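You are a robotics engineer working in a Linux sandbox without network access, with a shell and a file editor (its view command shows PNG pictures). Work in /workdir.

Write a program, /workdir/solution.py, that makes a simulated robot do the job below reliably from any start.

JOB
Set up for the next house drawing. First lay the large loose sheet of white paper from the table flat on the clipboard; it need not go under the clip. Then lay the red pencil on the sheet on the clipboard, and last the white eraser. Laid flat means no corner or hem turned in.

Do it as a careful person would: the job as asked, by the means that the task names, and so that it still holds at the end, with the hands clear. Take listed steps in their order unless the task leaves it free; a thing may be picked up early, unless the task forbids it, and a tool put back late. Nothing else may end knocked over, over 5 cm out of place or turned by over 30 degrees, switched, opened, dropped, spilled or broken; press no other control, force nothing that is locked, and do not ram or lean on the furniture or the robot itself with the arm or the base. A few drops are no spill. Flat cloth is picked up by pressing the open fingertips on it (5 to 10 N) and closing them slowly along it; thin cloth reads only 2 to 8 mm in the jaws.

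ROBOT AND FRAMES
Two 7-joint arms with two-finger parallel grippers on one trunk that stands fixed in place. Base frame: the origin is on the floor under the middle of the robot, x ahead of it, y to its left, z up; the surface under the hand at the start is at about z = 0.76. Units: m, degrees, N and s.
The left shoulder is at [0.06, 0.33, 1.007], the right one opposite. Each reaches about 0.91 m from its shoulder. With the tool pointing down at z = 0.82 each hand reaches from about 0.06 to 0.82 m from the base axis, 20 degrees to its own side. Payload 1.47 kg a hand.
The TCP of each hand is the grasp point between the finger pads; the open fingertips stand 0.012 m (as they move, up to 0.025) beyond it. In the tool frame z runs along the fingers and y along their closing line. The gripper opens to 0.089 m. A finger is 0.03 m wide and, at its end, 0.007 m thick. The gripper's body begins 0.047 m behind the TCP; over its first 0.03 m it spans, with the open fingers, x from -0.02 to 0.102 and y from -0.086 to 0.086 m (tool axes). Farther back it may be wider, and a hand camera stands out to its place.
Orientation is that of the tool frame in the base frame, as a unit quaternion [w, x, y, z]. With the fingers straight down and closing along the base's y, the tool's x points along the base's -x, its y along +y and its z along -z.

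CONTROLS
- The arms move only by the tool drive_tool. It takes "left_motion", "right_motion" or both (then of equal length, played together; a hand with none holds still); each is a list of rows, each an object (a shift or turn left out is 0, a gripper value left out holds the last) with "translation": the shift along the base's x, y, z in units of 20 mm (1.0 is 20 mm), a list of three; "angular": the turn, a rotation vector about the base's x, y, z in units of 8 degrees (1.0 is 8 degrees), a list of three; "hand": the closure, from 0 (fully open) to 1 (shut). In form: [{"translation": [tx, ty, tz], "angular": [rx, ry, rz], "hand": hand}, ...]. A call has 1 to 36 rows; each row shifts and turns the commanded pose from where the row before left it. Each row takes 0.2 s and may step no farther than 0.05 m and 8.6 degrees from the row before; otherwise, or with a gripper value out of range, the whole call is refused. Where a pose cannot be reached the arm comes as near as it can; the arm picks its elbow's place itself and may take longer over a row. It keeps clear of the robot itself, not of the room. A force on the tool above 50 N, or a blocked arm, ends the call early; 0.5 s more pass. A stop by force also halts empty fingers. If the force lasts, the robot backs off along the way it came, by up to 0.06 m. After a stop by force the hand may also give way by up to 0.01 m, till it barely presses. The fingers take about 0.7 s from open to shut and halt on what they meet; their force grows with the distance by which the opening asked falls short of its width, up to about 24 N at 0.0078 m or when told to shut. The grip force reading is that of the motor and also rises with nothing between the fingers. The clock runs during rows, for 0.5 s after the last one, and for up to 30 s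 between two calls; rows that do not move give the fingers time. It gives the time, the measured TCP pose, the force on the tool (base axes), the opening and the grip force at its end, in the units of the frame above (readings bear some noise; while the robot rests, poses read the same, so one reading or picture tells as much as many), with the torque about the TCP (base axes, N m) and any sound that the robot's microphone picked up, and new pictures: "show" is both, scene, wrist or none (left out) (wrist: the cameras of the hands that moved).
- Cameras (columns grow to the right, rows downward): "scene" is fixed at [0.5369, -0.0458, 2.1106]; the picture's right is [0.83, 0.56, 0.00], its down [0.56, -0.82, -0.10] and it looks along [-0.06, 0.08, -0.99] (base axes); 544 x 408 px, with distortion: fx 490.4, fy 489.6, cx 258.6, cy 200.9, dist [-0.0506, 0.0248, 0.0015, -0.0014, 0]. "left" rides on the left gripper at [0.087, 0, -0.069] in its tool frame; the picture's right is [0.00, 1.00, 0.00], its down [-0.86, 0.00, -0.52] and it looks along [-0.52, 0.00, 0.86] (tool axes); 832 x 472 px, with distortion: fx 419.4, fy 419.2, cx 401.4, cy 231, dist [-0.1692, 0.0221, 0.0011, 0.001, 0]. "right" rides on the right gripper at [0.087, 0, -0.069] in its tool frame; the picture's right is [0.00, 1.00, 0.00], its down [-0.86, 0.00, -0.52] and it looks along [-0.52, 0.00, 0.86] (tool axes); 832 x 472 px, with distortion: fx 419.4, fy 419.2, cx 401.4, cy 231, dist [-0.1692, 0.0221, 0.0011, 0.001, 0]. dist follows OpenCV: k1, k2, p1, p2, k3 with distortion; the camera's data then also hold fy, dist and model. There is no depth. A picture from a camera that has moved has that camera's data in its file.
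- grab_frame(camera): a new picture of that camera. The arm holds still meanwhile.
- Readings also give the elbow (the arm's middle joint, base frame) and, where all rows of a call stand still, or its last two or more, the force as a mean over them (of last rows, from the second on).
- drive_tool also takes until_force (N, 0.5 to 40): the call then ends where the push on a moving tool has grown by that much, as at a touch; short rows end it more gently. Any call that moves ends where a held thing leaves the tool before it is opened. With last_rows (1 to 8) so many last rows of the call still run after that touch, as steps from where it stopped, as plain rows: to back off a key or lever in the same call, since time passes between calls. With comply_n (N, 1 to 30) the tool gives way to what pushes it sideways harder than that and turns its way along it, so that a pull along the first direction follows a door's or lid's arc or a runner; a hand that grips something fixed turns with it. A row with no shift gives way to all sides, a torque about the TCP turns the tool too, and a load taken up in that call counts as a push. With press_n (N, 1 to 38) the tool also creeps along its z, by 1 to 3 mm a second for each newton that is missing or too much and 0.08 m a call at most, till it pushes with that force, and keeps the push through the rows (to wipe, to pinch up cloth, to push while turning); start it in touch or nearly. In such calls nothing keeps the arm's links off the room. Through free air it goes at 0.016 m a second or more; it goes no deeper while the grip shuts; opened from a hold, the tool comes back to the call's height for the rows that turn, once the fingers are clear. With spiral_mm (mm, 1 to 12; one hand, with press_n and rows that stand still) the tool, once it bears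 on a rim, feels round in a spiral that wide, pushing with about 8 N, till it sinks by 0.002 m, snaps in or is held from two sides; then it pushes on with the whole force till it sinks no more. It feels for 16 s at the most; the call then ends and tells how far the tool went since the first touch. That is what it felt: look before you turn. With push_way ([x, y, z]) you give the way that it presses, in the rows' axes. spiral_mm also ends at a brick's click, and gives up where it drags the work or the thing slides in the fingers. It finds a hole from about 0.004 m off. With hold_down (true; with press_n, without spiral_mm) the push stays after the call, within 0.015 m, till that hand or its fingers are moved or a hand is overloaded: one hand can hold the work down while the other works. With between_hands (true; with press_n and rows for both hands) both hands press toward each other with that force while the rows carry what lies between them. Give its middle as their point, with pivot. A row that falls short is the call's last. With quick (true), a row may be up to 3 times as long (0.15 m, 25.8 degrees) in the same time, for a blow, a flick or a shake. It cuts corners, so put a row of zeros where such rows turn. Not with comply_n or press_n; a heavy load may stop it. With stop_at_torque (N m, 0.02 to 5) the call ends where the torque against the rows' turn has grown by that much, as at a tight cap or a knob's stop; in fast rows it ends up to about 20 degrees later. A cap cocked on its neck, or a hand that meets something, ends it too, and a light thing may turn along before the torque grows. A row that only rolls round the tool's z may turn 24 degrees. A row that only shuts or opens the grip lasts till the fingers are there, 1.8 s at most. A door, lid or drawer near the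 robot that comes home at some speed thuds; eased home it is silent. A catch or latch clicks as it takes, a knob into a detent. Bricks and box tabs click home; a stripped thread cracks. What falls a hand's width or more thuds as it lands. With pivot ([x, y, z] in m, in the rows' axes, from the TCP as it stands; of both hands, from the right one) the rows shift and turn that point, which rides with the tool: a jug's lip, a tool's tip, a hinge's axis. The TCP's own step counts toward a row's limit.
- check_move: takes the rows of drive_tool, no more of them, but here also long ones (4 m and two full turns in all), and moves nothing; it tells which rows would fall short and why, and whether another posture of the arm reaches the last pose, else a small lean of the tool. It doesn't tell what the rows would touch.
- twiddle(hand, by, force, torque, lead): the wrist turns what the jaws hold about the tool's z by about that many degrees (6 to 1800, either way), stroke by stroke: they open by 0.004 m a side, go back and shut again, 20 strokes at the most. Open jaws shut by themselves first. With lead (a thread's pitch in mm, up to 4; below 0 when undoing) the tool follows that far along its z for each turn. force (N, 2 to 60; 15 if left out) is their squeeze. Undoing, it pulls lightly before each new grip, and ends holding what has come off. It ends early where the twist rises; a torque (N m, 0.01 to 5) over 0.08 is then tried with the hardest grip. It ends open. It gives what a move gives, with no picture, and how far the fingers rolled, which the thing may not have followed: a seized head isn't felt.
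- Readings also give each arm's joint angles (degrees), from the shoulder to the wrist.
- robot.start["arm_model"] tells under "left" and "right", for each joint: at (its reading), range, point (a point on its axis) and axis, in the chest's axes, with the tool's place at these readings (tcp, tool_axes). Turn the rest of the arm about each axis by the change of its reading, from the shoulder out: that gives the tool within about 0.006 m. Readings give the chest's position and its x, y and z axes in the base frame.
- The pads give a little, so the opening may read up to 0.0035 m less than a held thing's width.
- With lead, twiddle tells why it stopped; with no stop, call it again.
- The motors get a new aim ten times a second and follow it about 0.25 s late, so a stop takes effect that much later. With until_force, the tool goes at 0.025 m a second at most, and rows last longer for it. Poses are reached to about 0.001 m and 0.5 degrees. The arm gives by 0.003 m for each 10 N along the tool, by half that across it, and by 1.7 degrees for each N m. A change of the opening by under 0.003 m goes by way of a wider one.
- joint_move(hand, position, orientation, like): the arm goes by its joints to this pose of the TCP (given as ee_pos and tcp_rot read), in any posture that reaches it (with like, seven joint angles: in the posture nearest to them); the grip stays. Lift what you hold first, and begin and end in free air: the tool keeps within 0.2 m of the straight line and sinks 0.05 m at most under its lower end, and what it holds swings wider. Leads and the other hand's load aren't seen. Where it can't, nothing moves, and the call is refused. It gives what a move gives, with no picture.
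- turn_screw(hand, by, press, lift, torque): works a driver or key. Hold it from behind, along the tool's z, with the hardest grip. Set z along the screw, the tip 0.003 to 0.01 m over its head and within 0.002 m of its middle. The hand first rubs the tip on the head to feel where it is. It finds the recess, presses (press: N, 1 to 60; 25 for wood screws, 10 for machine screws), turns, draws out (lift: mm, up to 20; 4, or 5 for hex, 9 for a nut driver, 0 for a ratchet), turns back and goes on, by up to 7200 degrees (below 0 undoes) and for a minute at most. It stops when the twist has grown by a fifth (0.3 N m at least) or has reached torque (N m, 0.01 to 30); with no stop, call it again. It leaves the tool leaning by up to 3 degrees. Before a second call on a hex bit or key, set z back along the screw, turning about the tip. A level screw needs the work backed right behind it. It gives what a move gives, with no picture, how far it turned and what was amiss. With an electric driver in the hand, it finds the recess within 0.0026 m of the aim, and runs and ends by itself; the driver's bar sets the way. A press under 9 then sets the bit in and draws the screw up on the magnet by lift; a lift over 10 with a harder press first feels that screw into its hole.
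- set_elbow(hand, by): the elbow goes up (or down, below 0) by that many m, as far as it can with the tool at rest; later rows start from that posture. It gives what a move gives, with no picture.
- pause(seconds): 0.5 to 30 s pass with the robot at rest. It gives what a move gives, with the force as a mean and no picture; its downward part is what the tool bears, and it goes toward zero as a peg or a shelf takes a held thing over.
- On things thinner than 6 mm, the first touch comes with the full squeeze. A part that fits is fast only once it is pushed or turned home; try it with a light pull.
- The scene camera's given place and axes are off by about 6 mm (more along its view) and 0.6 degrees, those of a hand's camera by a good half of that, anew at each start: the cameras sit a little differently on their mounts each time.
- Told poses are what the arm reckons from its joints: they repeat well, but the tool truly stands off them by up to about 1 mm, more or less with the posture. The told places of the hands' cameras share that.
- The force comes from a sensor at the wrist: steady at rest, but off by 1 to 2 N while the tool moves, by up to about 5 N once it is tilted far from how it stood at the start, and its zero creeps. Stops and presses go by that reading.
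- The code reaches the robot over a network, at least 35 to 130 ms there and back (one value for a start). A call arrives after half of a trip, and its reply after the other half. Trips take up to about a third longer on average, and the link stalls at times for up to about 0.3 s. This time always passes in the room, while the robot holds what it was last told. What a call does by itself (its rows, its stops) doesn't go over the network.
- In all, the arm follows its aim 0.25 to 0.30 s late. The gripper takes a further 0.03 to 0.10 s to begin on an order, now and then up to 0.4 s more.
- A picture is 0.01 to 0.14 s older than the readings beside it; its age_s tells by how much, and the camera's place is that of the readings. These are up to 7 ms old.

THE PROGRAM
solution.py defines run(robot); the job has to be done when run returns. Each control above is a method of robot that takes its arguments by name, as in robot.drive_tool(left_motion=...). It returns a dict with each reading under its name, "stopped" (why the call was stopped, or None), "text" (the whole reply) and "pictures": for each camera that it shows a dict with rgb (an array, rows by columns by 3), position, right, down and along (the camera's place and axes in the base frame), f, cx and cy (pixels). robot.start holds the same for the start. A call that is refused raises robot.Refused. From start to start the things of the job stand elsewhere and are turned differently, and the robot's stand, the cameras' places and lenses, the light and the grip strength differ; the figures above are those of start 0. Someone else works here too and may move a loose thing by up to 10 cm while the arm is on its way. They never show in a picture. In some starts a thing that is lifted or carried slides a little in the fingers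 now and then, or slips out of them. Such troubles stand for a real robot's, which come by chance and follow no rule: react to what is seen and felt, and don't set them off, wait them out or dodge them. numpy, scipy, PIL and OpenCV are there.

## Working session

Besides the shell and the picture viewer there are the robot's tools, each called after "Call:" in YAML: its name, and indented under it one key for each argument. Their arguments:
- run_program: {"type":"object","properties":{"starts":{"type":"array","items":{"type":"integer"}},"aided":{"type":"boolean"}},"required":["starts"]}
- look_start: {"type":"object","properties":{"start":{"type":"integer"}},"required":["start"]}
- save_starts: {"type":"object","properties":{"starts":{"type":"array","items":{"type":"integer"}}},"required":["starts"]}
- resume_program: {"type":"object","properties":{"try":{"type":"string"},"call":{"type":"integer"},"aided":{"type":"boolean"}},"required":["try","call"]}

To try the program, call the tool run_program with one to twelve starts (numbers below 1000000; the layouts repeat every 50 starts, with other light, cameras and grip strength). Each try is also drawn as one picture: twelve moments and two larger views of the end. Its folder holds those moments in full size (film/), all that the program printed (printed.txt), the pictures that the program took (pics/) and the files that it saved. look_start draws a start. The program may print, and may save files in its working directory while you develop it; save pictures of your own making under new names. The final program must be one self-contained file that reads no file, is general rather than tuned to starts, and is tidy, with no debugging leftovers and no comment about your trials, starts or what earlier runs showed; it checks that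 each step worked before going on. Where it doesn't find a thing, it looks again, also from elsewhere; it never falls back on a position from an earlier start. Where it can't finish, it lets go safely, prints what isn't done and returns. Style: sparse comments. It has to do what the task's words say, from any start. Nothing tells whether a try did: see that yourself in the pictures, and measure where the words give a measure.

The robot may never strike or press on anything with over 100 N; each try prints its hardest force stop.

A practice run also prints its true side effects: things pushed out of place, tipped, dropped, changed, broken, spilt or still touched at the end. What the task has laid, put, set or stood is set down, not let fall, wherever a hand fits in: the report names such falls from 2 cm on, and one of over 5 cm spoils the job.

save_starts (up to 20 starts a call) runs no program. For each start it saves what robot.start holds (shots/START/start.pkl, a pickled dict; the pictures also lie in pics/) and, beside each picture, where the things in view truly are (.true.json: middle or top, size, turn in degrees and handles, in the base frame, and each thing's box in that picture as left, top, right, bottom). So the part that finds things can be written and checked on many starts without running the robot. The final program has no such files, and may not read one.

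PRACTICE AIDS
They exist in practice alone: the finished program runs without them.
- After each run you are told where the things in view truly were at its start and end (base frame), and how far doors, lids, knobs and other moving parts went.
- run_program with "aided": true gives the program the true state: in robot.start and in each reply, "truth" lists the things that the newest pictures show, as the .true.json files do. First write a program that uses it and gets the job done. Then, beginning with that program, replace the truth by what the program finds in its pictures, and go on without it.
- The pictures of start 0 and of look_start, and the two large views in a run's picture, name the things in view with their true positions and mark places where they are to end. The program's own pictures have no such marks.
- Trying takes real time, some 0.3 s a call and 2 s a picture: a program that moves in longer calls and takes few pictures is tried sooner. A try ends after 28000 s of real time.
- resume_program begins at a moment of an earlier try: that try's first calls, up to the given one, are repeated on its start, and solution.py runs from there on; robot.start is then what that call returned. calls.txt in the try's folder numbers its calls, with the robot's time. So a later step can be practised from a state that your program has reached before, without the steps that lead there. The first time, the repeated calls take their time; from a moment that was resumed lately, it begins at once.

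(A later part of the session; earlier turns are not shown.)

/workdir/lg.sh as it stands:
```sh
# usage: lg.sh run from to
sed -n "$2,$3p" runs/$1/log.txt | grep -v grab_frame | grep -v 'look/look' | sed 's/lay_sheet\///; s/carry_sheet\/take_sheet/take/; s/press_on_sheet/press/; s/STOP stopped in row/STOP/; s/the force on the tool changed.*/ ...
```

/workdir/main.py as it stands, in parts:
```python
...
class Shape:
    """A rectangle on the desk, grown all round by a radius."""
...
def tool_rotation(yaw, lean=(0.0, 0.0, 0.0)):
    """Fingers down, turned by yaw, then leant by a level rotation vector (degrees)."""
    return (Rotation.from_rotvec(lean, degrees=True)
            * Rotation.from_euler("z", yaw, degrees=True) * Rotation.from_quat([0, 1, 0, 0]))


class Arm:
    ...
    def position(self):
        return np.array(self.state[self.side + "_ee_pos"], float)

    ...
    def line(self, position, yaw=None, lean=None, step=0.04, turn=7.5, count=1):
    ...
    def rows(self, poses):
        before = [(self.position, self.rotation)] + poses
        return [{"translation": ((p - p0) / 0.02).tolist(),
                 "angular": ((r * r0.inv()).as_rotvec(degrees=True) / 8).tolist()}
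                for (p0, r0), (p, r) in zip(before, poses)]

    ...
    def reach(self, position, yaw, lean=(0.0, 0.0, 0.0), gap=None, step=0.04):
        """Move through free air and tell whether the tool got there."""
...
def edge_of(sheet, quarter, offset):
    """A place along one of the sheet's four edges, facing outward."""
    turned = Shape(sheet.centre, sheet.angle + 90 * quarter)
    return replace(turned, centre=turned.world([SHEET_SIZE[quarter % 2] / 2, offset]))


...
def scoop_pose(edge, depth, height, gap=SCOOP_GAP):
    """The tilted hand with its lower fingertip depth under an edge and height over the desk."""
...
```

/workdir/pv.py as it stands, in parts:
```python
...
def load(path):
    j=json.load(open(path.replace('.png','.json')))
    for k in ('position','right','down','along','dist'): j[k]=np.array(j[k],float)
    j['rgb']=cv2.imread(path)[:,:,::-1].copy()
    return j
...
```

```bash
cd /workdir && sh lg.sh 047_start159 100 160 200; python3 - <<'E'
import pickle,glob
f=sorted(glob.glob('shots/*/start.pkl'))[0]
s=pickle.load(open(f,'rb'))
for j in s['arm_model']['left']['joints'] if 'joints' in s['arm_model']['left'] else [s['arm_model']['left']]: print(j)
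E
```

```text
82 171.5 take/press/reach r p[0.4331, -0.2778, 0.9103] F[0.0, 0.0, -0.2] g0.0887 ez1.30 j7 88.8 J[34, -15, -25, 141]   
83 172.7 take/press/reach r p[0.433, -0.2782, 0.8293] F[-0.1, 0.2, -0.3] g0.0887 ez1.30 j7 84.6 J[34, -4, -27, 146]   
84 175.6 take/press/touch r p[0.4332, -0.2781, 0.7907] F[0.1, 0.2, 0.0] g0.0887 ez1.30 j7 80.2 J[34, 2, -26, 148]   
85 177.5 take/press/touch r p[0.4332, -0.2779, 0.7734] F[0.5, 0.1, 0.4] g0.0887 ez1.29 j7 77.7 J[34, 6, -25, 148] STOP 7 (right: force
86 178.6 take/press r p[0.4336, -0.2778, 0.7733] F[-1.3, -0.5, 7.0] g0.0891 ez1.29 j7 77.7 J[34, 6, -25, 148]   
   ?  sheet_is_at True
   ?  edge_offset -0.0060 slope 2.09
89 180.3 take/bow_sheet r p[0.4341, -0.2775, 0.7761] F[-1.2, 1.2, 6.7] g0.0815 ez1.29 j7 78.1 J[34, 5, -25, 148]   
   ?  edge_offset -0.0140 slope 2.09
91 182.8 take l p[0.3962, -0.1484, 0.9189] F[-0.5, -0.8, 0.6] g0.0448 ez1.25 j7 -152.4 J[165, -30, -105, 134]   
92 184.8 take/reach l p[0.4, -0.1589, 0.806] F[-0.3, -0.8, 0.0] g0.0448 ez1.14 j7 -174.8 J[175, -58, -112, 129]   
93 185.6 take/reach l p[0.4, -0.1589, 0.8061] F[-0.2, -1.0, 0.0] g0.0448 ez1.14 j7 -174.7 J[175, -58, -112, 129]  SHORT 
94 187.6 take r p[0.4327, -0.278, 0.7735] F[-0.1, 0.2, 0.2] g0.0887 ez1.29 j7 77.9 J[34, 6, -25, 148]   
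      >> sheet [0.438, -0.285, 0.76]  0.76 1.0
95 189.3 take r p[0.4404, -0.3073, 0.9588] F[0.2, -0.1, -0.7] g0.0887 ez1.30 j7 84.9 J[30, -18, -24, 135]   
96 190.7 carry_sheet l p[0.3979, -0.1512, 0.7965] F[-0.1, -0.8, 0.4] g0.0199 ez1.14 j7 -168.8 J[175, -58, -115, 131]   
97 192.2 carry_sheet l p[0.3894, -0.1222, 0.8003] F[-0.1, -0.9, -0.3] g0.0199 ez1.16 j7 -160.0 J[170, -53, -116, 138]   
98 193.7 carry_sheet/rise l p[0.389, -0.1228, 0.9201] F[-0.5, -1.2, -0.3] g0.0199 ez1.26 j7 -149.4 J[155, -30, -98, 140]   
99 196.0 locate/look/hover l p[0.4397, 0.0493, 1.1084] F[-0.2, -0.9, 0.0] g0.0887 ez1.26 j7 -162.0 J[80, 24, -67, 74]   
   ?  clipboard [0.457 0.049] 15.7 s0.89 err [-3. -3.] -0.3
101 205.6 locate/look/hover r p[0.417, -0.2824, 1.1088] F[-0.3, 0.0, -0.6] g0.0887 ez1.29 j7 -155.8 J[86, -22, -64, 98]   
   ?  sheet [ 0.436 -0.282] 15.6 s1.00 err [-2.  2.] -0.2
103 207.6 take/watch/hover l p[0.4164, 0.023, 1.1072] F[-0.2, -0.3, -0.1] g0.0887 ez1.27 j7 -157.3 J[84, 23, -66, 75]   
104 215.0 take/press/reach r p[0.4343, -0.2796, 0.9118] F[0.4, 0.1, -0.2] g0.0887 ez1.30 j7 88.4 J[32, -14, -24, 140]   
105 215.9 take/press/reach r p[0.4349, -0.2773, 0.9097] F[0.1, 0.5, 0.0] g0.0887 ez1.30 j7 88.5 J[33, -14, -24, 140]   
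106 216.9 take/press/reach r p[0.434, -0.2776, 0.8304] F[0.4, 0.3, 0.0] g0.0887 ez1.30 j7 85.1 J[33, -4, -25, 146]   
107 219.8 take/press/touch r p[0.4342, -0.2779, 0.7906] F[0.0, 0.8, 0.0] g0.0887 ez1.30 j7 81.1 J[33, 2, -24, 148]   
108 221.8 take/press/touch r p[0.4344, -0.2774, 0.7735] F[-0.1, 0.3, 0.8] g0.0887 ez1.29 j7 78.7 J[32, 6, -23, 148] STOP 7 (right: force
109 222.8 take/press r p[0.4348, -0.2773, 0.7733] F[-2.2, -0.2, 7.1] g0.0891 ez1.29 j7 78.5 J[32, 6, -23, 148]   
   ?  sheet_is_at True
   ?  edge_offset -0.0060 slope 2.09
112 224.5 take/bow_sheet r p[0.4353, -0.277, 0.776] F[-1.1, 1.3, 6.5] g0.0815 ez1.29 j7 78.3 J[32, 5, -23, 147]   
   ?  edge_offset -0.0130 slope 2.09
114 230.7 take l p[0.3974, -0.1475, 0.9197] F[-0.2, -0.6, -0.1] g0.0452 ez1.25 j7 -139.0 J[-14, 29, 71, 136]   
115 232.6 take/reach l p[0.4029, -0.1611, 0.8052] F[-0.1, -0.8, 0.2] g0.0452 ez1.18 j7 -144.0 J[2, 47, 53, 131]   
116 233.8 take/reach l p[0.4046, -0.1724, 0.8015] F[-0.3, -0.9, 0.1] g0.0452 ez1.17 j7 -143.9 J[4, 49, 51, 129]   
117 235.3 take/reach l p[0.4095, -0.187, 0.8012] F[0.1, -0.8, 0.4] g0.0452 ez1.17 j7 -143.6 J[8, 49, 49, 125]   
118 237.1 take r p[0.434, -0.2769, 0.7742] F[0.0, 0.2, 2.4] g0.0872 ez1.29 j7 78.4 J[32, 6, -23, 148]   
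119 238.2 take l p[0.4116, -0.1926, 0.8014] F[-0.1, -0.7, 0.0] g0.0452 ez1.17 j7 -143.5 J[9, 49, 49, 124]   
120 240.4 take l p[0.406, -0.1795, 0.7917] F[-0.2, -2.6, 0.1] g0.0015 ez1.17 j7 -143.3 J[6, 50, 50, 127]   
121 242.1 take r p[0.4422, -0.3073, 0.9581] F[-0.4, 0.4, -0.3] g0.0868 ez1.30 j7 84.1 J[28, -17, -23, 135]   
122 249.5 carry_sheet/park_right r p[0.3813, -0.3212, 1.0609] F[0.0, 0.2, 0.1] g0.0868 ez1.19 j7 -137.3 J[78, -57, -45, 126]   
123 250.8 carry_sheet l p[0.4068, -0.1782, 0.8275] F[0.1, -1.1, -0.3] g0.0015 ez1.20 j7 -140.6 J[5, 44, 52, 129]   
      >> sheet [0.437, -0.274, 0.775]  0.819 0.96
124 254.4 carry_sheet l p[0.4432, 0.1187, 0.8279] F[-0.1, -0.7, 0.2] g0.0015 ez1.18 j7 -150.8 J[-72, 51, 73, 155]   
      >> sheet [0.474, 0.022, 0.777]  0.82 0.96
125 256.1 carry_sheet l p[0.4479, 0.1583, 0.7947] F[0.0, -0.8, 0.0] g0.0015 ez1.15 j7 -156.6 J[-75, 56, 67, 153]   
      >> sheet [0.48, 0.054, 0.767]  0.787 1.0
126 257.5 carry_sheet l p[0.4498, 0.1531, 0.8023] F[-0.1, -1.0, 0.1] g0.0199 ez1.15 j7 -155.4 J[-75, 56, 68, 153]   
127 259.0 carry_sheet l p[0.4417, 0.1814, 0.8064] F[0.3, -0.9, 0.0] g0.0199 ez1.15 j7 -154.3 J[-84, 58, 70, 154]   
      >> sheet [0.481, 0.051, 0.764]  0.772 1.0
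128 260.4 carry_sheet/rise l p[0.4417, 0.1815, 0.9203] F[-0.2, -0.5, 0.0] g0.0199 ez1.16 j7 -145.6 J[-100, 59, 97, 154]   
129 262.7 locate/look/hover l p[0.4379, 0.0478, 1.1085] F[0.0, -0.4, 0.2] g0.0887 ez1.26 j7 -128.3 J[-20, 29, 74, 75]   
{'at': [92.03, -40.81, -63.38, 119.48, -36.01, 83.11, -139.54], 'range': [[-175.0, 175.0], [-116.0, 118.0], [-175.0, 175.0], [-3.0, 181.0], [-175.0, 175.0], [-95.0, 178.0], [-175.0, 175.0]], 'point': [[0.06, 0.33, 0.0], [0.06, 0.33, 0.0], [0.0668, 0.5214, 0.2218], [0.1131, 0.5019, 0.2371], [0.4071, 0.3113, 0.2591], [0.4071, 0.3113, 0.2591], [0.4651, 0.2618, 0.1623]], 'axis': [[0.0, 0.0, -1.0], [0.9994, -0.0354, 0.0], [-0.0231, -0.6531, -0.7569], [0.4718, 0.6603, -0.5843], [-0.7559, 0.644, 0.1175], [0.6485, 0.7612, -0.0004], [-0.0017, 0.002, 1.0]], 'slides': [False, False, False, False, False, False, False], 'tcp': [0.4654, 0.2615, 0.0125], 'tool_axes': [[-1.0, -0.0006, -0.0017], [-0.0006, 1.0, -0.002], [0.0017, -0.002, -1.0]]}
```

```bash
cd /workdir && cat p_vision.py; ls; ls runs | tail -30
```

```text
# ---------------------------------------------------------------- seeing

def best(shapes):
    return max(filter(None, shapes), key=lambda shape: shape.score, default=None)


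def both_ways(seen):
    """How well a rectangle's seen sides fix it in its worse direction."""
    return min(seen[::2].max(), seen[1::2].max())


def patch(first, last, half_width):
    """Points 1 mm apart over a stretch of a shape's long axis."""
    return np.stack(np.meshgrid(np.arange(first, last, 0.001),
                                np.arange(-half_width, half_width + 1e-4, 0.001)), -1)


def box(image, rows, columns):
    return cv2.blur(image, (max(round(columns), 1) | 1, max(round(rows), 1) | 1),
                    borderType=cv2.BORDER_CONSTANT)


def edge_support(top, size, span, contrast):
    """For a pale rectangle at each cell: the share of its edge that falls off outward."""
    total = 0
    for axis in (0, 1):
        rise = np.roll(top, -span, axis) - np.roll(top, span, axis)
        rise = np.nan_to_num(np.clip(rise / contrast, -1, 1))
        lines = box(rise, 1, size[1]) if axis == 0 else box(rise, size[0], 1)
        half = round(size[axis] / 2)
        total += size[1 - axis] * (np.roll(lines, half, axis) - np.roll(lines, -half, axis))
    return total / (2 * sum(size))


def spread(top, size):
    """The standard deviation of what can be seen in a rectangle at each cell."""
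    seen = np.maximum(box(np.isfinite(top).astype(np.float32), *size), 1e-3)
    mean, square = (box(np.nan_to_num(top) ** power, *size) / seen for power in (1, 2))
    return np.sqrt(np.abs(square - mean ** 2))


class View:
    """A picture from a hand with open fingers, and the things that it shows on the desk."""

    def __init__(self, picture):
        self.camera = picture
        self.eye = np.array(picture["position"], float)
        along = np.array(picture["along"], float)
        self.range = (self.eye[2] - DESK_Z) / -along[2]
        self.middle = (self.eye + self.range * along)[:2]
        smooth = cv2.GaussianBlur(picture["rgb"].astype(np.float32), (0, 0), 0.7)
        self.red, self.green, self.blue = np.log(smooth + 20).transpose(2, 0, 1)

    def read(self, image, points, height):
        """The image's values at points over the desk, NaN where they cannot be seen."""
        camera = self.camera
        rays = np.insert(points, 2, DESK_Z + height, axis=-1) - self.eye
        depth = np.maximum(rays @ camera["along"], 1e-6)
        x, y = rays @ camera["right"] / depth, rays @ camera["down"] / depth
        k1, k2, p1, p2, k3 = camera["dist"]
        r = x * x + y * y
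        scale = 1 + r * (k1 + r * (k2 + r * k3))
        column = (x * scale + 2 * p1 * x * y + p2 * (r + 2 * x * x)) * camera["f"] + camera["cx"]
        row = (y * scale + p1 * (r + 2 * y * y) + 2 * p2 * x * y) * camera["fy"] + camera["cy"]
        fingers = (y > 0.13) & (np.abs(x) > 0.32) & (np.abs(x) < 0.46 + 0.8 * y)
        values = map_coordinates(image, [row, column], order=1, cval=np.nan)
        return np.where(fingers | (r > 2.4), np.nan, values).astype(np.float32)

    def grid(self, step):
        ticks = step * np.arange(-round(1.15 * self.range / step), round(1.15 * self.range / step) + 1)
        return self.middle + np.stack(np.meshgrid(ticks, ticks, indexing="ij"), -1)

    def scan(self, image, height, step, turn, rate, size, wanted=None):
        """The best place at each angle, best first; rate scores a map with the length downward."""
        points = self.grid(step)
        top = self.read(image, points, height)
        top[WORK_AREA.distance(points) > 0] = np.nan
        if wanted:
            top[~wanted(points)] = np.nan
        half = len(top) // 2
        found = []
        for angle in np.arange(0, 180, turn):
            matrix = cv2.getRotationMatrix2D((half, half), -float(angle), 1)
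            score = rate(cv2.warpAffine(top, matrix, top.shape, borderValue=np.nan))
            cell = np.array(np.unravel_index(score.argmax(), score.shape))
            centre = Shape(self.middle, angle).world(step * (cell - half))
            found.append(Shape(centre, float(angle), size, score=float(score.max())))
        return sorted(found, key=lambda shape: -shape.score)

    def fit_edges(self, shape, height, contrast, cover=None, slack=0.008):
        """Settle a pale rectangle on its edges.

        Gives it with the shares of each side that were seen as an edge, and that were hidden."""
        size = np.array(shape.size)
        normals = np.array([[1, 0], [0, 1], [-1, 0], [0, -1]], float)[:, None]
        rim = (normals / 2 + np.linspace(-0.44, 0.44, 28)[:, None] * normals[..., ::-1]) * size
        normals = np.broadcast_to(normals, rim.shape)
        lever = rim[..., 0] * normals[..., 1] - rim[..., 1] * normals[..., 0]
        terms = np.dstack([normals, lever, rim * normals])
        zoom = np.ones(2)
        for reach in np.minimum((slack, 0.005, 0.004), size[1] / 4):
            offsets = np.arange(-reach, reach + 0.001, 0.0004)
            points = shape.world(zoom * rim[:, :, None] + offsets[:, None] * normals[:, :, None])
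            profile = self.read(self.blue, points, height)
            if cover:
                inside = cover.distance(points) < 0.0015
                profile = np.where(inside, profile[..., [len(offsets) // 2 - 4]], profile)
                profile[inside[..., len(offsets) // 2 - 4]] = np.nan
            hidden = maximum_filter(np.isnan(profile).any(-1), (1, 3))
            profile = uniform_filter(np.nan_to_num(profile), (1, 3, 3))
            fallen = profile < np.maximum.accumulate(profile, -1) - contrast
            first = offsets[fallen.argmax(-1)]
            slope = np.where(offsets < first[..., None] + 0.002, np.gradient(profile, axis=-1), 0)
            edge = offsets[slope.argmin(-1)]
            level = profile.max(-1)
            weight = seen = fallen[..., -1] & ~hidden & (level > np.median(level) - 0.6)
            for _ in range(6):
                design = np.vstack([(terms * weight[..., None]).reshape(-1, 5),
                                    np.diag([0.1, 0.1, 0.01, *(0.3 * size)])])
                target = np.append(edge * weight, [0, 0, 0, *(0.3 * size * (1 - zoom))])
                change = np.linalg.lstsq(design, target, rcond=None)[0]
                miss = np.abs(edge - terms @ change)
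                weight = seen / np.hypot(1, miss / 0.0007)
            shape = replace(shape, centre=shape.world(change[:2]),
                            angle=shape.angle + np.degrees(change[2]))
            zoom += change[3:]
        seen = (seen & (miss < 0.002)).mean(1) * np.all(size * abs(zoom - 1) < 0.009 + 0.01 * size)
        hidden = hidden.mean(1)
        return replace(shape, score=seen.sum() / (4 - 0.6 * hidden.sum())), seen, hidden

    def edge_offset(self, edge):
        """How far outward of a place on the sheet's edge the paper seems to end."""
        points = patch(-0.025, 0.022, 0.012)
        profile = np.exp(self.read(self.blue, edge.world(points), 0.001))
        if np.isnan(profile).any():
            return np.nan
        return np.median(points[0, np.gradient(profile, axis=1).argmin(1), 0])

    def rectangles(self, size, height, cover=None):
        cells = np.array(size) / 0.0025

        def rate(top):
            return edge_support(top, cells, 1, 0.15) - 0.7 * spread(top, cells - 3)

        bare = cover and (lambda points: cover.distance(points) > 0.001)
        return [self.fit_edges(shape, height, 0.07, cover)
                for shape in self.scan(self.blue, height, 0.0025, 1.5, rate, size, bare)[:4]]

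    @cached_property
    def sheet(self):
        return best(shape for shape, seen, _ in self.rectangles(SHEET_SIZE, 0.002)
                    if shape.score > 0.58 and np.sort(seen)[1] > 0.4)

    @cached_property
    def clipboard(self):
        """Its angle points from the clip to the free end."""
        board = best(shape for shape, seen, hidden
                     in self.rectangles(BOARD_SIZE, BOARD_THICKNESS, self.sheet)
                     if both_ways(seen) > 0.5 and np.sort(seen + hidden)[1] > 0.7 and shape.score > 0.55)
        if not board:
            return None
        detail = []
        for end in (-1, 1):
            points = board.world(end * patch(0.104, 0.158, 0.05))
            top = self.read(self.blue, points, 0.006)
            if self.sheet:
                top[self.sheet.distance(points) < 0.004] = np.nan
            detail.append(np.mean(np.hypot(*np.gradient(top)) > 0.05))
        if max(detail) < 0.03 + 2 * min(detail):
            return replace(board, score=board.score / 2)
        return replace(board, angle=board.angle + 180 * np.argmax(detail))

    def clipboard_near(self, before):
        """Once the sheet covers it, its clip and much of its rim may not show."""
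        board = self.clipboard
        if board and board.score > 0.55:
            return board
        if board and misfit(board, before)[1] < 20:
            return replace(board, angle=before.angle + wrap(board.angle - before.angle, 180))
        board, seen, _ = self.fit_edges(before, BOARD_THICKNESS, 0.07, self.sheet)
        return board if both_ways(seen) > 0.5 else None

    @cached_property
    def pencil(self):
        """A narrow strip that is redder than the desk on both sides; deep shade does not count."""
        crimson = (self.red - self.green - np.abs(self.blue - self.green - 0.1)
                   - np.maximum(4.2 - self.red, 0))

        def rate(top):
            strip, ground = (box(np.nan_to_num(top, nan=unseen), 5, 1) for unseen in (0, 1))
            beside = np.max([np.roll(ground, shift, 1) for shift in (-7, -4, 4, 7)], 0)
            ridge = np.clip((strip - np.maximum(beside, 0.08)) / 0.27, 0, 1)
            beyond = box(ridge, 15, 3)
            return box(ridge, 47, 1) - np.maximum(np.roll(beyond, 38, 0), np.roll(beyond, -38, 0))

        shape = self.scan(crimson, 0.005, 0.002, 4, rate, PENCIL_SIZE)[0]
        if shape.score < 0.61:
            return None
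        points = patch(-0.075, 0.075, 0.008)
        values = np.nan_to_num(self.read(crimson, shape.world(points), 0.005))
        peak = values.max(0)
        weights = np.maximum(values - np.maximum(peak / 2, 0.1), 0)
        weights = (weights / (weights.sum(0) + 1e-9) * np.clip(peak - 0.15, 0, 0.1)).ravel() + 1e-9
        points = points.reshape(-1, 2)
        (long, both), (_, wide) = np.cov(points.T, aweights=weights)
        return replace(shape, centre=shape.world(np.average(points, 0, weights)),
                       angle=shape.angle + np.degrees(np.arctan2(2 * both, long - wide)) / 2)

    @cached_property
    def eraser(self):
        colours = np.array([self.red, self.green, self.blue])
        tint = np.ptp(colours, axis=0)
        white = colours.min(0) - tint
        bright = np.percentile(white, 95)
        cells = np.array(ERASER_SIZE) / 0.0016

        def rate(top):
            return edge_support(top, cells, 3, 0.3) - spread(top, cells - 4)

        def off_lamp(points):
            around = self.read(self.green - self.red, points, 0.03)
            return box((around > 0.2).astype(np.float32), 45, 45) < 0.15

        found = []
        for shape in self.scan(np.maximum(white, bright - 0.9), 0.011, 0.0016, 7.5, rate,
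                               ERASER_SIZE, off_lamp)[:4]:
            shape = self.fit_edges(shape, 0.011, 0.1)[0]
            face = shape.world(patch(-0.016, 0.016, 0.005))
            level, hue = (np.median(self.read(image, face, 0.011)) for image in (white, tint))
            around = self.read(white, replace(shape, size=(0.066, 0.044)).outline(), 0)
            if (shape.score > 0.84 and hue < 0.16 and level > bright - 0.4
                    and np.mean(around < level - 0.3) > 0.75):
                found.append(shape)
        return best(found)

    def eraser_on(self, sheet, clip, expected=()):
        """On or beside the sheet, white on white, it shows by a faint outline."""
        cells = np.array(ERASER_SIZE) / 0.001 - 1
        paper = self.read(self.blue, sheet.world(patch(-0.14, 0.14, 0.1)), 0.004)
        if np.isfinite(paper).mean() < 0.2:
            return None
        dimmest = np.nanpercentile(paper, 30) - 0.3

        def rate(top):
            down, across = np.nan_to_num(np.abs(np.gradient(top)))
            sides = []
            for axis, rise, side in ((0, down - across, (1, cells[1] - 2)),
                                     (1, across - down, (cells[0] - 2, 1))):
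                lines = box(maximum_filter1d(np.clip(rise / 0.02 - 0.2, 0, 1), 3, axis), *side)
                sides += [np.roll(lines, way * round(cells[axis] / 2), axis) for way in (1, -1)]
            dark = box(np.nan_to_num(np.clip((dimmest - top) / 0.1, 0, 1), nan=1), *(cells - 4))
            return (sum(sides) + np.min(sides, 0)) / 5 - dark - spread(top, cells - 4)

        def near(points):
            bare = self.pencil.distance(points) > 0.005 if self.pencil else True
            return bare & (sheet.distance(points) < 0.055) & (clip.distance(points) > 0)

        shape = self.scan(self.blue, 0.0145, 0.001, 6, rate, ERASER_SIZE, near)[0]
        least = 0.47 if any(misfit(shape, place)[0] < 0.02 for place in expected) else 0.63
        return shape if shape.score > least else None

    @cached_property
    def clutter(self):
        """Points of the green and blue things about the sheet."""
        if not self.sheet:
            return np.empty((0, 2))
        points = self.grid(0.002)
        cool = self.read(np.maximum(self.green - self.red, self.blue - self.red - 0.22), points, 0.004)
        beside = self.sheet.distance(points)
        mask = (cool > np.nanmedian(cool[beside < 0]) + 0.04) & (beside > 0.004) & (beside < 0.25)
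        mask = cv2.morphologyEx(mask.astype(np.uint8), cv2.MORPH_OPEN, np.ones((2, 2)))
        return np.unique(np.round(points[mask > 0] / 0.005), axis=0) * 0.005

    def disc(self, mask, radius, heights):
        """A round thing that fills the mask's blob at all these heights."""
        mask = cv2.morphologyEx(mask.astype(np.uint8), cv2.MORPH_OPEN, np.ones((3, 3)))
        blobs, _ = cv2.findContours(mask, cv2.RETR_EXTERNAL, cv2.CHAIN_APPROX_SIMPLE)
        points = self.grid(0.004)
        found = []
        for blob in sorted(blobs, key=cv2.contourArea)[-4:]:
            hull = cv2.fillConvexPoly(np.zeros(mask.shape, np.float32), cv2.convexHull(blob), 1)
            inside = points[np.all([self.read(hull, points, height) > 0.5 for height in heights], 0)]
            if len(inside):
                shape = Shape(inside.mean(0), radius=radius)
                common = np.sum(shape.distance(inside) < 0)
                shape.score = common / (len(inside) + np.pi * (radius / 0.004) ** 2 - common)
                found.append(shape)
        return best(shape for shape in found
                    if shape.score > 0.55 and WORK_AREA.distance(shape.centre) < 0)

    @cached_property
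    def pot(self):
        yellow = (self.green - self.blue > 0.45) & (self.red - self.green < 0.6)
        return self.disc(yellow, POT_RADIUS, (0, POT_HEIGHT))

    @cached_property
    def lamp(self):
        turquoise = (self.green - self.red > 0.2) & (self.blue - self.green < 0.3)
        return self.disc(turquoise, LAMP_RADIUS, (0.015,))
__pycache__
aided.py
bowstat.py
brief.sh
build.sh
ds.py
e2.py
e3.py
e4.py
e5.py
e6.py
ee.py
ev.py
fp.py
h_edge.py
h_lean.py
h_reach.py
h_slip.py
h_txt.py
kink.py
last.py
lay.py
lg.sh
lib.py
main.py
odd.sh
old_motion.py
p_head.py
p_motion.py
p_vision.py
pics
pp.py
pv.py
runs
sheet.py
shots
show.py
solution.py
st.py
st2.py
start0
t_arch.py
t_at.py
t_er.py
t_grasp.py
t_hold.py
t_pic.py
t_reach.py
tr.py
v
vb.sh
039_start43
040_start43
041_start43
042_start43
043_start43
044_start26
044_start41
044_start43
044_start6
044_start85
044_start89
045_start24
045_start29
045_start35
045_start39
045_start40
045_start41
045_start43
045_start53
046_start53
047_start152
047_start154
047_start157
047_start159
047_start162
047_start165
047_start173
047_start181
047_start191
047_start192
```

```bash
cd /workdir && cat lg.sh odd.sh; for r in runs/04[4-7]_* runs/03[0-9]_*; do b=$(basename $r); sh lg.sh $b 1 400 200 2>/dev/null | grep -E "^[0-9]+ [0-9.]+ take(/reach)? l" | awk -v b=$b '{print b, $0}' | sed -E 's/F\[[^]]*\]//' | awk '/g0.04/' | tail -1; done | cut -c1-170
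```

```text
# usage: lg.sh run from to
sed -n "$2,$3p" runs/$1/log.txt | grep -v grab_frame | grep -v 'look/look' | sed 's/lay_sheet\///; s/carry_sheet\/take_sheet/take/; s/press_on_sheet/press/; s/STOP stopped in row/STOP/; s/the force on the tool changed.*/force/; s/scrap paper sheet/sheet/; s/lay_item\///; s/ hand)//' | cut -c1-${4:-135}
# usage: odd.sh RUNPREFIX -> grasps, stops, slips, failures only
for d in runs/$1_*; do echo "== $d $(cat $d/printed.txt | head -2 | cut -c1-100)"; python3 - $d <<'P'
import sys,re
out=[];prev=None
for l in open(sys.argv[1]+'/log.txt'):
    l=l.rstrip()
    if '?  grasp' in l: out.append(' '.join(l.split()[2:]))
    elif 'NONE' in l: out.append('none:'+l.split()[1])
    elif 'sheet_is_at False' in l: out.append('AT_FALSE')
    elif 'edge_offset' in l: out.append('e'+l.split()[2])
    elif 'SHORT' in l: out.append('SHORT@'+' '.join(l.split()[:3]))
    elif 'fall short' in l: out.append('refused')
    elif 'joint_move' in l: out.append('JM'+l.split()[0])
    elif 'held thing' in l: out.append('SLIP@'+l.split()[0])
    elif 'STOP' in l and '/touch' not in l and 'set_down' not in l: out.append('STOP@'+' '.join(l.split()[:3]))
    elif 'nudge_sheet/glide' in l: out.append('NUDGE')
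    elif 'set_down' in l: out.append('down'+re.search(r'p\[.*?, .*?, (.*?)\]',l).group(1))
    elif re.search(r'pick l .* g0\.0 ',l): out.append('MISS')
    elif 'thud' in l.lower(): out.append('THUD')
    m=re.search(r'err \[\s*(\S+?)\.\s+(\S+?)\.\] (\S+)',l)
    if m and (max(abs(int(m.group(1))),abs(int(m.group(2))))>7 or abs(float(m.group(3)))>5): out.append('ERR:'+' '.join(l.split()[1:]))
ez=[float(x) for x in re.findall(r' l p.* ez([0-9.]+)',open(sys.argv[1]+'/log.txt').read())]
print('  '+'; '.join(out),'| min ez',min(ez))
P
done
045_start24 48 89.7 take l p[0.4279, -0.2982, 0.8025]  g0.0451 ez1.14 j7 -161.8 J[28, 55, 42, 97]   
045_start29 32 61.6 take l p[0.4303, -0.2028, 0.8017]  g0.0452 ez1.14 j7 -154.3 J[0, 56, 55, 116]   
045_start35 52 99.0 take l p[0.3667, -0.1889, 0.8022]  g0.0448 ez1.15 j7 -149.7 J[-3, 54, 57, 126]   
045_start39 41 78.5 take l p[0.4408, -0.2994, 0.8025]  g0.0452 ez1.12 j7 -152.2 J[20, 60, 45, 95]   
045_start40 50 97.8 take l p[0.3504, -0.2575, 0.8017]  g0.0444 ez1.16 j7 -142.7 J[15, 52, 48, 117]   
045_start41 44 87.1 take l p[0.5529, -0.2474, 0.8019]  g0.0451 ez1.09 j7 -158.1 J[10, 66, 48, 82]   
045_start43 50 94.6 take l p[0.4127, -0.1942, 0.8017]  g0.0447 ez1.12 j7 -150.4 J[-6, 61, 59, 115]   
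045_start53 42 74.4 take l p[0.5072, -0.2814, 0.8026]  g0.0445 ez1.10 j7 -157.4 J[16, 64, 46, 84]   
047_start152 50 97.5 take l p[0.4698, -0.2468, 0.8017]  g0.0444 ez1.13 j7 -154.1 J[10, 58, 49, 102]   
047_start154 52 102.0 take l p[0.4426, -0.2621, 0.8017]  g0.0449 ez1.13 j7 -151.5 J[11, 59, 50, 102]   
047_start157 63 123.9 take l p[0.3626, -0.2417, 0.8032]  g0.0448 ez1.16 j7 -163.1 J[10, 54, 55, 118]   
047_start159 119 238.2 take l p[0.4116, -0.1926, 0.8014]  g0.0452 ez1.17 j7 -143.5 J[9, 49, 49, 124]   
047_start162 45 94.0 take l p[0.4263, -0.155, 0.8026]  g0.0451 ez1.15 j7 -154.1 J[-10, 55, 58, 124]   
047_start165 44 91.2 take l p[0.4133, -0.2748, 0.8023]  g0.0444 ez1.14 j7 -147.5 J[17, 56, 46, 106]   
047_start173 45 83.2 take l p[0.4777, -0.1716, 0.802]  g0.0446 ez1.11 j7 -134.8 J[169, -64, -122, 110]   
047_start181 48 106.8 take l p[0.3778, -0.1564, 0.8017]  g0.0452 ez1.14 j7 -145.9 J[167, -57, -120, 128]   
047_start191 44 90.5 take l p[0.5575, -0.2363, 0.8019]  g0.0444 ez1.10 j7 -159.9 J[9, 65, 47, 83]   
047_start192 57 110.6 take l p[0.3722, -0.2068, 0.8027]  g0.0449 ez1.16 j7 -148.1 J[3, 52, 54, 124]   
030_start11 39 67.0 take/reach l p[0.4993, -0.1906, 0.8009]  g0.0445 ez1.13 j7 -152.2 J[-1, 59, 53, 107]   
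030_start13 45 83.0 take/reach l p[0.4291, -0.1501, 0.8007]  g0.0452 ez1.14 j7 -154.7 J[-12, 56, 59, 124]   
030_start15 41 65.3 take/reach l p[0.4012, -0.2668, 0.8012]  g0.0448 ez1.15 j7 -157.9 J[17, 55, 49, 109]   
030_start16 60 99.6 take/reach l p[0.4224, -0.2468, 0.8009]  g0.0452 ez1.13 j7 -151.8 J[6, 60, 53, 106]   
030_start17 45 80.0 take/reach l p[0.4152, -0.1445, 0.8008]  g0.0447 ez1.16 j7 -141.4 J[170, -53, -124, 128]   
030_start18 45 84.0 take/reach l p[0.3867, -0.2318, 0.8009]  g0.0448 ez1.14 j7 -155.7 J[5, 56, 55, 116]   
030_start19 42 71.9 take/reach l p[0.4091, -0.2331, 0.8004]  g0.0449 ez1.14 j7 -144.1 J[6, 56, 51, 113]   
030_start20 42 69.6 take/reach l p[0.4058, -0.2535, 0.8004]  g0.0452 ez1.14 j7 -138.5 J[12, 55, 47, 111]   
030_start22 40 65.7 take/reach l p[0.4251, -0.1916, 0.8011]  g0.0448 ez1.14 j7 -154.7 J[-4, 58, 57, 117]   
030_start8 47 82.0 take/reach l p[0.484, -0.1802, 0.8007]  g0.0448 ez1.12 j7 -152.2 J[-5, 61, 56, 109]   
031_start22 39 65.4 take/reach l p[0.4245, -0.1925, 0.7999]  g0.0448 ez1.13 j7 -148.4 J[-4, 59, 56, 116]   
031_start26 94 146.3 take/reach l p[0.4207, -0.1893, 0.8008]  g0.0447 ez1.13 j7 -150.9 J[-6, 59, 57, 116]   
031_start27 42 77.1 take/reach l p[0.3629, -0.2078, 0.8011]  g0.0454 ez1.16 j7 -163.1 J[1, 54, 58, 124]   
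031_start29 28 47.0 take/reach l p[0.4305, -0.2019, 0.8005]  g0.0452 ez1.14 j7 -153.4 J[0, 56, 55, 116]   
031_start50 50 83.9 take/reach l p[0.4309, -0.1428, 0.8014]  g0.0456 ez1.14 j7 -142.4 J[166, -56, -122, 124]   
031_start53 43 68.5 take/reach l p[0.527, -0.2822, 0.8012]  g0.0445 ez1.09 j7 -161.6 J[18, 65, 44, 79]   
031_start62 42 67.7 take/reach l p[0.4368, -0.14, 0.8018]  g0.0448 ez1.15 j7 -153.4 J[-13, 56, 59, 124]   
031_start64 43 70.5 take/reach l p[0.4405, -0.2007, 0.8008]  g0.0456 ez1.13 j7 -154.4 J[-2, 59, 56, 113]   
032_start112 69 120.7 take/reach l p[0.4316, -0.1482, 0.8015]  g0.0452 ez1.14 j7 -146.5 J[167, -56, -122, 124]   
032_start55 40 71.9 take/reach l p[0.4141, -0.2283, 0.8009]  g0.0452 ez1.08 j7 -115.1 J[175, -70, -119, 106]   
032_start62 42 74.8 take/reach l p[0.4354, -0.1388, 0.8009]  g0.0448 ez1.15 j7 -155.2 J[-14, 56, 59, 124]   
032_start71 51 95.3 take/reach l p[0.4562, -0.1923, 0.8015]  g0.0447 ez1.15 j7 -144.5 J[3, 53, 49, 117]   
032_start74 46 81.7 take/reach l p[0.4146, -0.2968, 0.8003]  g0.0448 ez1.14 j7 -140.2 J[29, 54, 38, 102]   
032_start76 48 80.7 take/reach l p[0.3796, -0.1843, 0.801]  g0.0452 ez1.08 j7 -109.5 J[166, -70, -117, 116]   
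033_start101 42 75.5 take/reach l p[0.4443, -0.1942, 0.801]  g0.0445 ez1.08 j7 -143.7 J[169, -72, -115, 105]   
033_start106 40 75.7 take/reach l p[0.5383, -0.2211, 0.8007]  g0.0452 ez1.07 j7 -163.1 J[2, 71, 56, 81]   
033_start109 49 88.3 take/reach l p[0.4211, -0.1877, 0.801]  g0.0449 ez1.18 j7 -137.2 J[9, 48, 46, 124]   
033_start114 41 77.4 take/reach l p[0.4274, -0.1877, 0.8013]  g0.0448 ez1.14 j7 -142.4 J[-4, 58, 55, 117]   
033_start116 66 114.4 take/reach l p[0.427, -0.2528, 0.8014]  g0.0452 ez1.12 j7 -151.9 J[6, 61, 54, 103]   
033_start118 42 75.3 take/reach l p[0.3855, -0.2203, 0.8019]  g0.0452 ez1.15 j7 -156.1 J[3, 55, 55, 118]   
033_start122 42 77.3 take/reach l p[0.4073, -0.1987, 0.8005]  g0.0448 ez1.14 j7 -153.7 J[-2, 57, 57, 118]   
033_start128 40 72.0 take/reach l p[0.4362, -0.1959, 0.8017]  g0.0448 ez1.12 j7 -114.8 J[175, -61, -126, 112]   
036_start35 72 113.4 take/reach l p[0.3896, -0.191, 0.8006]  g0.0448 ez1.14 j7 -150.4 J[-4, 56, 57, 122]   
036_start39 59 99.3 take/reach l p[0.442, -0.2988, 0.8015]  g0.0444 ez1.12 j7 -153.5 J[20, 60, 45, 94]   
037_start126 50 92.5 take l p[0.4165, -0.1895, 0.8029]  g0.0449 ez1.13 j7 -150.5 J[-6, 59, 58, 117]   
037_start35 95 162.3 take l p[0.3678, -0.1988, 0.8018]  g0.0451 ez1.15 j7 -143.9 J[-1, 54, 55, 124]   
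037_start56 41 76.8 take l p[0.5177, -0.2363, 0.8017]  g0.0448 ez1.08 j7 -161.3 J[4, 70, 56, 84]   
037_start82 50 90.1 take l p[0.4299, -0.2591, 0.8017]  g0.0449 ez1.13 j7 -152.2 J[10, 59, 51, 104]   
037_start85 50 88.8 take l p[0.3628, -0.1896, 0.8023]  g0.0452 ez1.13 j7 -81.9 J[175, -59, -128, 115]   
037_start89 48 90.2 take l p[0.4126, -0.3003, 0.8017]  g0.0452 ez1.13 j7 -155.1 J[22, 57, 45, 99]   
039_start41 297 442.8 take/reach l p[0.6281, -0.2931, 0.801]  g0.0451 ez0.97 j7 -151.0 J[31, 91, 58, 22]  SHORT 
039_start43 66 110.8 take l p[0.4058, -0.1958, 0.8021]  g0.0453 ez1.13 j7 -153.1 J[-5, 60, 58, 117]   
```

```bash
cd /workdir && sh lg.sh 047_start159 1 30 200; cat build.sh; cat aided.py
```

```text
1 3.1 spy_sv/survey/look/hover r p[0.4818, -0.4602, 1.1531] F[0.0, 0.1, 0.0] g0.0887 ez1.27 j7 -175.4 J[85, -27, -77, 84]   
3 4.9 spy_sv/survey/look/hover r p[0.4599, -0.3194, 1.1375] F[0.2, 0.2, -0.2] g0.0887 ez1.26 j7 -154.2 J[111, -30, -82, 81]   
5 7.1 spy_sv/survey/look/hover l p[0.2807, 0.2799, 1.137] F[-0.5, -0.3, -0.3] g0.0887 ez1.23 j7 -130.3 J[80, -49, -38, 114]   
7 9.1 spy_sv/survey/look/hover l p[0.4813, 0.2598, 1.1547] F[-0.4, -0.8, 0.0] g0.0887 ez1.27 j7 -148.8 J[107, -28, -72, 86]   
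9 11.1 spy_sv/survey/look/hover l p[0.4405, 0.029, 1.1363] F[-0.7, -0.5, -0.2] g0.0887 ez1.24 j7 -122.8 J[169, -35, -104, 62]   
   ?  survey {'sheet': ([0.427, -0.235], 0.94), 'clipboard': ([0.456, 0.049], 0.88), 'pencil': ([0.408, 0.329], 1.0), 'eraser': ([0.293, 0.399], 1.0), 'pot': ([0.59, 0.302], 0.95), 'lamp': ([0.547, 0.
11 31.8 locate/look/hover l p[0.4376, 0.0498, 1.1083] F[-0.2, 0.0, 0.3] g0.0887 ez1.25 j7 -126.3 J[157, -31, -100, 75]   
   ?  clipboard [0.457 0.049] 15.8 s0.86 err [-3. -3.] -0.2
13 35.2 locate/look/hover r p[0.4095, -0.2403, 1.1071] F[-0.1, -0.1, -0.1] g0.0887 ez1.27 j7 -143.3 J[99, -29, -66, 99]   
   ?  sheet [ 0.426 -0.235] 88.3 s0.93 err [-2.  2.] -0.2
15 39.8 ready_sheet/press/reach l p[0.4568, 0.0998, 0.9093] F[0.2, -0.3, 0.0] g0.0887 ez1.28 j7 -111.9 J[127, -19, -93, 124]   
16 40.8 ready_sheet/press/reach l p[0.4571, 0.0987, 0.8309] F[0.0, -0.4, 0.2] g0.0887 ez1.26 j7 -105.9 J[144, -26, -111, 127]   
17 43.6 ready_sheet/press/touch l p[0.4572, 0.0979, 0.7909] F[-0.2, -0.4, -0.2] g0.0887 ez1.25 j7 -101.2 J[150, -30, -119, 128]   
18 45.5 ready_sheet/press/touch l p[0.4578, 0.0987, 0.7752] F[-0.2, -0.2, 0.4] g0.0887 ez1.24 j7 -99.3 J[151, -33, -121, 127] STOP 6 (left: force
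19 46.6 ready_sheet/press l p[0.4579, 0.0985, 0.7751] F[-0.8, 0.2, 2.5] g0.0887 ez1.24 j7 -99.2 J[151, -33, -121, 127]   
20 48.2 ready_sheet/press/reach r p[0.4251, -0.2348, 0.9104] F[-0.1, 0.1, 0.1] g0.0887 ez1.25 j7 -134.5 J[88, -38, -67, 138]   
21 49.5 ready_sheet/press/reach r p[0.426, -0.2348, 0.8303] F[0.2, 0.4, 0.2] g0.0887 ez1.26 j7 -133.0 J[98, -31, -84, 143]   
22 52.4 ready_sheet/press/touch r p[0.426, -0.2347, 0.7903] F[-0.4, 0.2, 0.0] g0.0887 ez1.26 j7 -130.6 J[108, -29, -97, 144]   
23 54.3 ready_sheet/press/touch r p[0.4262, -0.2343, 0.7733] F[-0.2, -0.5, 0.6] g0.0887 ez1.25 j7 -128.5 J[113, -30, -103, 144] STOP 7 (right: force
24 55.4 ready_sheet/press r p[0.4264, -0.2342, 0.7732] F[-1.4, -1.0, 5.3] g0.0891 ez1.25 j7 -128.5 J[113, -30, -103, 144]   
25 57.2 ready_sheet/glide r p[0.4359, -0.2837, 0.7733] F[0.2, 1.1, 3.0] g0.0891 ez1.25 j7 -135.4 J[105, -31, -103, 144]   
      >> sheet [0.438, -0.285, 0.76]  0.76 1.0
26 58.9 ready_sheet/rise l p[0.4574, 0.0987, 0.9087] F[-0.1, 0.0, 0.2] g0.0887 ez1.28 j7 -111.8 J[129, -20, -94, 123]   
cd /workdir; cat p_head.py p_vision.py p_motion.py > main.py
case $1 in
 truth) cp aided.py solution.py;;
 spy) sed 's/^USE_TRUTH=True/USE_TRUTH=False/' aided.py > solution.py;;
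 final) cp main.py solution.py;;
esac
python3 -c "import main"
import sys,json; sys.path.insert(0,'/workdir')
import numpy as np
import main as M
USE_TRUTH=True
LOG=open('log.txt','w') if __name__!='aided' else None
def log(*a): print(*a,file=LOG,flush=True)
def T(p):
    return {(o['name']+('_top' if 'top' in o else '')):o for o in p['truth']}
def true_shape(name,t):
    key={'sheet':'scrap paper sheet','clipboard':'clipboard','pencil':'two B pencil','eraser':'eraser','pot':'pencil pot','lamp':'drawing lamp'}[name]
    o=t.get(key)
    if not o: return None
    c=np.array(o['centre'][:2])
    if name=='sheet':
        k=np.array(o['own_corners'])[:,:2]; e=k[3]-k[0]+k[2]-k[1]
        return M.Shape(k.mean(0),np.degrees(np.arctan2(e[1],e[0])),M.SHEET_SIZE)
    if name=='pot': return M.Shape(c,radius=M.POT_RADIUS)
    if name=='lamp': return M.Shape(c,radius=M.LAMP_RADIUS)
    return M.Shape(c,o['yaw'],{'clipboard':M.BOARD_SIZE,'pencil':M.PENCIL_SIZE,'eraser':M.ERASER_SIZE}[name])
class Spy:
    def __init__(s,r): s.r=r; s.start=r.start; s.Refused=r.Refused; s.n=0; s.prev={}
    def __getattr__(s,name):
        f=getattr(s.r,name)
        def g(**k):
            l=f(**k); s.n+=1
            fr=sys._getframe(1); st=[]
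            while fr and fr.f_code.co_name!='run':
                if fr.f_code.co_name not in('follow','move','<genexpr>','<listcomp>'): st.append(fr.f_code.co_name)
                fr=fr.f_back
            st='/'.join(st[::-1])
            if name=='drive_tool':
                h='left' if 'left_motion' in k else 'right'
                log(f"{s.n} {l['time']} {st} {h[0]} p{l[h+'_ee_pos']} F{l[h+'_force']} g{l[h+'_finger_gap']} ez{l[h+'_elbow'][2]:.2f} j7 {l[h+'_joint angles'][6]} J{[int(x) for x in l[h+'_joint angles'][:4]]}",('STOP '+l['stopped'][:110]) if l['stopped'] else '','SHORT' if 'short' in l['text'] else '', l.get('sound',''))
            elif name=='check_move': log(s.n,st,l['text'][:200])
            else: log(s.n,st,name,k)
            if l.get('truth') is not None:
                for p in l.get('pictures',{}).values(): p['truth']=l['truth']
                if name=='grab_frame':
                    h=k['camera']; rec=dict(truth=l['truth'])
                    p=l['pictures'][h]
                    rec['cam']={a:(b.tolist() if isinstance(b,np.ndarray) else b) for a,b in p.items() if a not in('rgb','truth')}
                    json.dump(rec,open(f'truth_{s.n:03d}.json','w'))
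                for n,o in T(l).items():
                    if n in('scrap paper sheet','clipboard','two B pencil','eraser','pencil pot'):
                        if n in s.prev and np.linalg.norm(np.array(o['centre'])-s.prev[n])>0.004:
                            log('      >>',n,o['centre'],o.get('yaw',''),o.get('top_z',''),o.get('lies_open',''))
                            s.prev[n]=o['centre']
                        s.prev.setdefault(n,o['centre'])
            return l
        return g
def run(robot):
    find=M.Job.find
    def spy_find(self,view,name):
        s=find(self,view,name); g=true_shape(name,T(view.camera)) if view.camera.get('truth') else None
        log('   ? ',name,'NONE' if not s else f"{s.centre.round(3)} {s.angle:.1f} s{s.score:.2f}", f"err {((s.centre-g.centre)*1000).round(0)} {M.wrap(s.angle-g.angle,360 if name=='clipboard' else 180):.1f}" if s and g else '')
        return s
    M.Job.find=spy_find
    at=M.Job.sheet_is_at
    def spy_at(self,p):
        r=at(self,p); log('   ?  sheet_is_at',r); return r
    M.Job.sheet_is_at=spy_at
    eo=M.View.edge_offset
    def spy_eo(self,e):
        r=eo(self,e); log('   ?  edge_offset %.4f slope %.2f'%(r,(self.eye[2]-0.76)/e.local(self.eye[:2])[0])); return r
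    M.View.edge_offset=spy_eo
    cg=M.Job.choose_grasp
    def spy_cg(self,n,i):
        g=cg(self,n,i); log('   ?  grasp',n,'off %.3f'%i.local(g.point)[0],'yaw %.0f'%g.yaw,'tilt',g.tilt,'w',g.width); return g
    M.Job.choose_grasp=spy_cg
    sv=M.Job.survey
    def spy_sv(self):
        sv(self); log('   ?  survey',{n:(s.centre.round(3).tolist(),round(float(s.score),2)) for n,s in self.seen.items()},len(self.clutter))
    M.Job.survey=spy_sv
    try: M.run(Spy(robot))
    finally: M.Job.choose_grasp=cg; M.Job.find=find; M.Job.sheet_is_at=at; M.Job.survey=sv; M.View.edge_offset=eo
```

```bash
cd /workdir && sed -n 40,48p runs/047_start159/calls.txt | cut -c1-200; cat > solution.py <<'E'
import sys; sys.path.insert(0,'/workdir')
import numpy as np, main as M
def run(robot):
    left=M.Arm(robot,'left')
    print(left.state['left_joint angles'], left.position)
    sheet=M.Shape(np.array([0.433,-0.284]),15.8,M.SHEET_SIZE)
    edge=M.edge_of(sheet,1,0)
    poses=[M.scoop_pose(edge,-0.03,0.12),M.scoop_pose(edge,-0.016,0.007),M.scoop_pose(edge,0.017,0.002)]
    def check():
        path=left.line(*poses[0],step=0.1,turn=30)+[(p,M.tool_rotation(y,l)) for p,y,l in poses[1:]]
        print(robot.check_move(left_motion=left.rows(path))['text'])
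    check()
    j=left.state['left_joint angles']
    like=[j[0]-180,-j[1],j[2]+180]+list(j[3:])
    try:
        left.state=robot.joint_move(hand='left',position=left.position.tolist(),orientation=left.state['left_tcp_rot'],like=like)
        print(left.state['text'])
    except robot.Refused as e: print('refused',e)
    check()
    for p in poses:
        print(left.reach(*p,gap=0.045,step=0.03),left.state['left_joint angles'],left.state['time'])
E
```

```text
40 89.1 s drive_tool
41 89.2 s grab_frame
42 89.4 s grab_frame
43 90.9 s drive_tool
44 91.0 s grab_frame
45 93.5 s drive_tool
46 96.1 s drive_tool
47 97.0 s drive_tool
48 98.4 s drive_tool
```

Call:
resume_program:
  try: "047_start159"
  call: 43
  aided: true

```text
start 159: the program ran to its end; ended at 101 s after 6 calls; force stops 0; side effects: scrap sheet is still touched; picture: runs/048_start159/film.png
truly, at the start (base frame, m): scrap paper sheet middle [0.428, -0.237, 0.76], its own corners [[0.319, -0.383, 0.76], [0.529, -0.388, 0.76], [0.537, -0.091, 0.76], [0.327, -0.086, 0.76]], 100% lying open; clipboard top [0.483, 0.055, 0.763], turned 16.0 degrees; two B pencil middle [0.414, 0.331, 0.764], turned -18.0 degrees; eraser middle [0.296, 0.401, 0.766], turned 142.0 degrees; pencil pot middle [0.592, 0.307, 0.81], turned -90.0 degrees; clipboard middle [0.46, 0.052, 0.764], turned 16.0 degrees; wire clip middle [0.35, 0.021, 0.765], turned to -0.8 degrees (shut -1.0, open 75.0); lamp switch middle [0.518, 0.607, 0.793], turned to 10.0 degrees (shut -10.0, open 10.0); drawing lamp middle [0.55, 0.635, 0.922], turned -90.0 degrees; broad set square middle [0.758, 0.369, 0.761], turned -82.0 degrees; long ruler middle [0.723, 0.01, 0.761], turned 88.0 degrees; art brush middle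 [0.785, -0.02, 0.765], turned -87.0 degrees
truly, at the end (base frame, m): scrap paper sheet middle [0.436, -0.286, 0.763], its own corners [[0.268, -0.225, 0.76], [0.325, -0.427, 0.76], [0.604, -0.346, 0.76], [0.544, -0.145, 0.76]], 100% lying open; clipboard top [0.484, 0.055, 0.763], turned 16.0 degrees; two B pencil middle [0.414, 0.331, 0.764], turned -18.0 degrees; eraser middle [0.296, 0.401, 0.766], turned 142.0 degrees; hard pencil middle [0.485, -0.5, 0.764], turned -8.0 degrees; wire clip middle [0.35, 0.021, 0.765], turned to -0.8 degrees (shut -1.0, open 75.0); clipboard middle [0.46, 0.052, 0.764], turned 16.0 degrees; soft pencil middle [0.48, -0.535, 0.764], turned 3.0 degrees; colour pencil middle [0.685, -0.4, 0.764], turned -2.0 degrees; colour pencil middle [0.675, -0.435, 0.764], turned 1.0 degrees; long ruler middle [0.723, 0.01, 0.761], turned 88.0 degrees; paint box middle [0.826, -0.36, 0.766], turned -90.0 degrees; art brush middle [0.785, -0.02, 0.765], turned -87.0 degrees; shavings drawer middle [0.616, -0.665, 0.781], slid to 0.0 (shut 0.0, open 0.05); tumbler middle [0.87, -0.2, 0.806], turned -90.0 degrees
truly, parts that move: wire clip turns from -1 (shut) to 75 (open) degrees: -0.8 at the start, -0.8 to -0.8 on the way, -0.8 at the end; lamp switch turns from -10 (shut) to 10 (open) degrees: 10 at the start, 10 to 10 on the way, 10 at the end; shavings drawer slides from 0 (shut) to 50 (open) mm: 0 at the start, 0 to 0 on the way, 0 at the end
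[160.6, -32.0, -99.4, 76.6, -16.8, 106.6, -121.3] [0.4141 0.0205 1.1072]
every row is in reach
time: 95.3
left_ee_pos: [0.4143, 0.0201, 1.1072]
left_tcp_rot: [-0.155, 0.0, 0.988, 0.006]
left_force: [0.0, -0.2, 0.1]
left_wrist_torque: [0.03, 0.0, -0.02]
left_finger_gap: 0.0887
left_gripper_force: 0.1
left_joint angles: [-18.6, 31.3, 79.2, 76.3, -16.0, 106.6, -121.9]
left_elbow: [0.229, 0.332, 1.252]
right_ee_pos: [0.4325, -0.2788, 0.7766]
right_tcp_rot: [0.0, 0.798, -0.603, 0.0]
right_force: [-0.5, -0.2, 3.3]
right_still pressing with: 4
right_wrist_torque: [-0.04, 0.06, -0.01]
right_finger_gap: 0.0804
right_gripper_force: 1.3
right_joint angles: [38.3, 5.6, -29.6, 148.4, 6.1, 26.8, 77.6]
right_elbow: [0.1341, -0.304, 1.2941]
chest position: [-0.0, 0.0002, 1.0071]
chest axes: [[1.0, 0.0001, 0.0], [-0.0001, 1.0, -0.0001], [0.0, 0.0001, 1.0]]
every row is in reach
True [-11.6, 26.2, 62.2, 136.7, -14.4, -13.7, -110.4] 98.7
True [11.0, 41.9, 39.3, 131.7, -12.1, -27.7, -118.7] 100.2
True [16.9, 44.8, 36.6, 124.8, -9.6, -25.7, -118.8] 101.2
```

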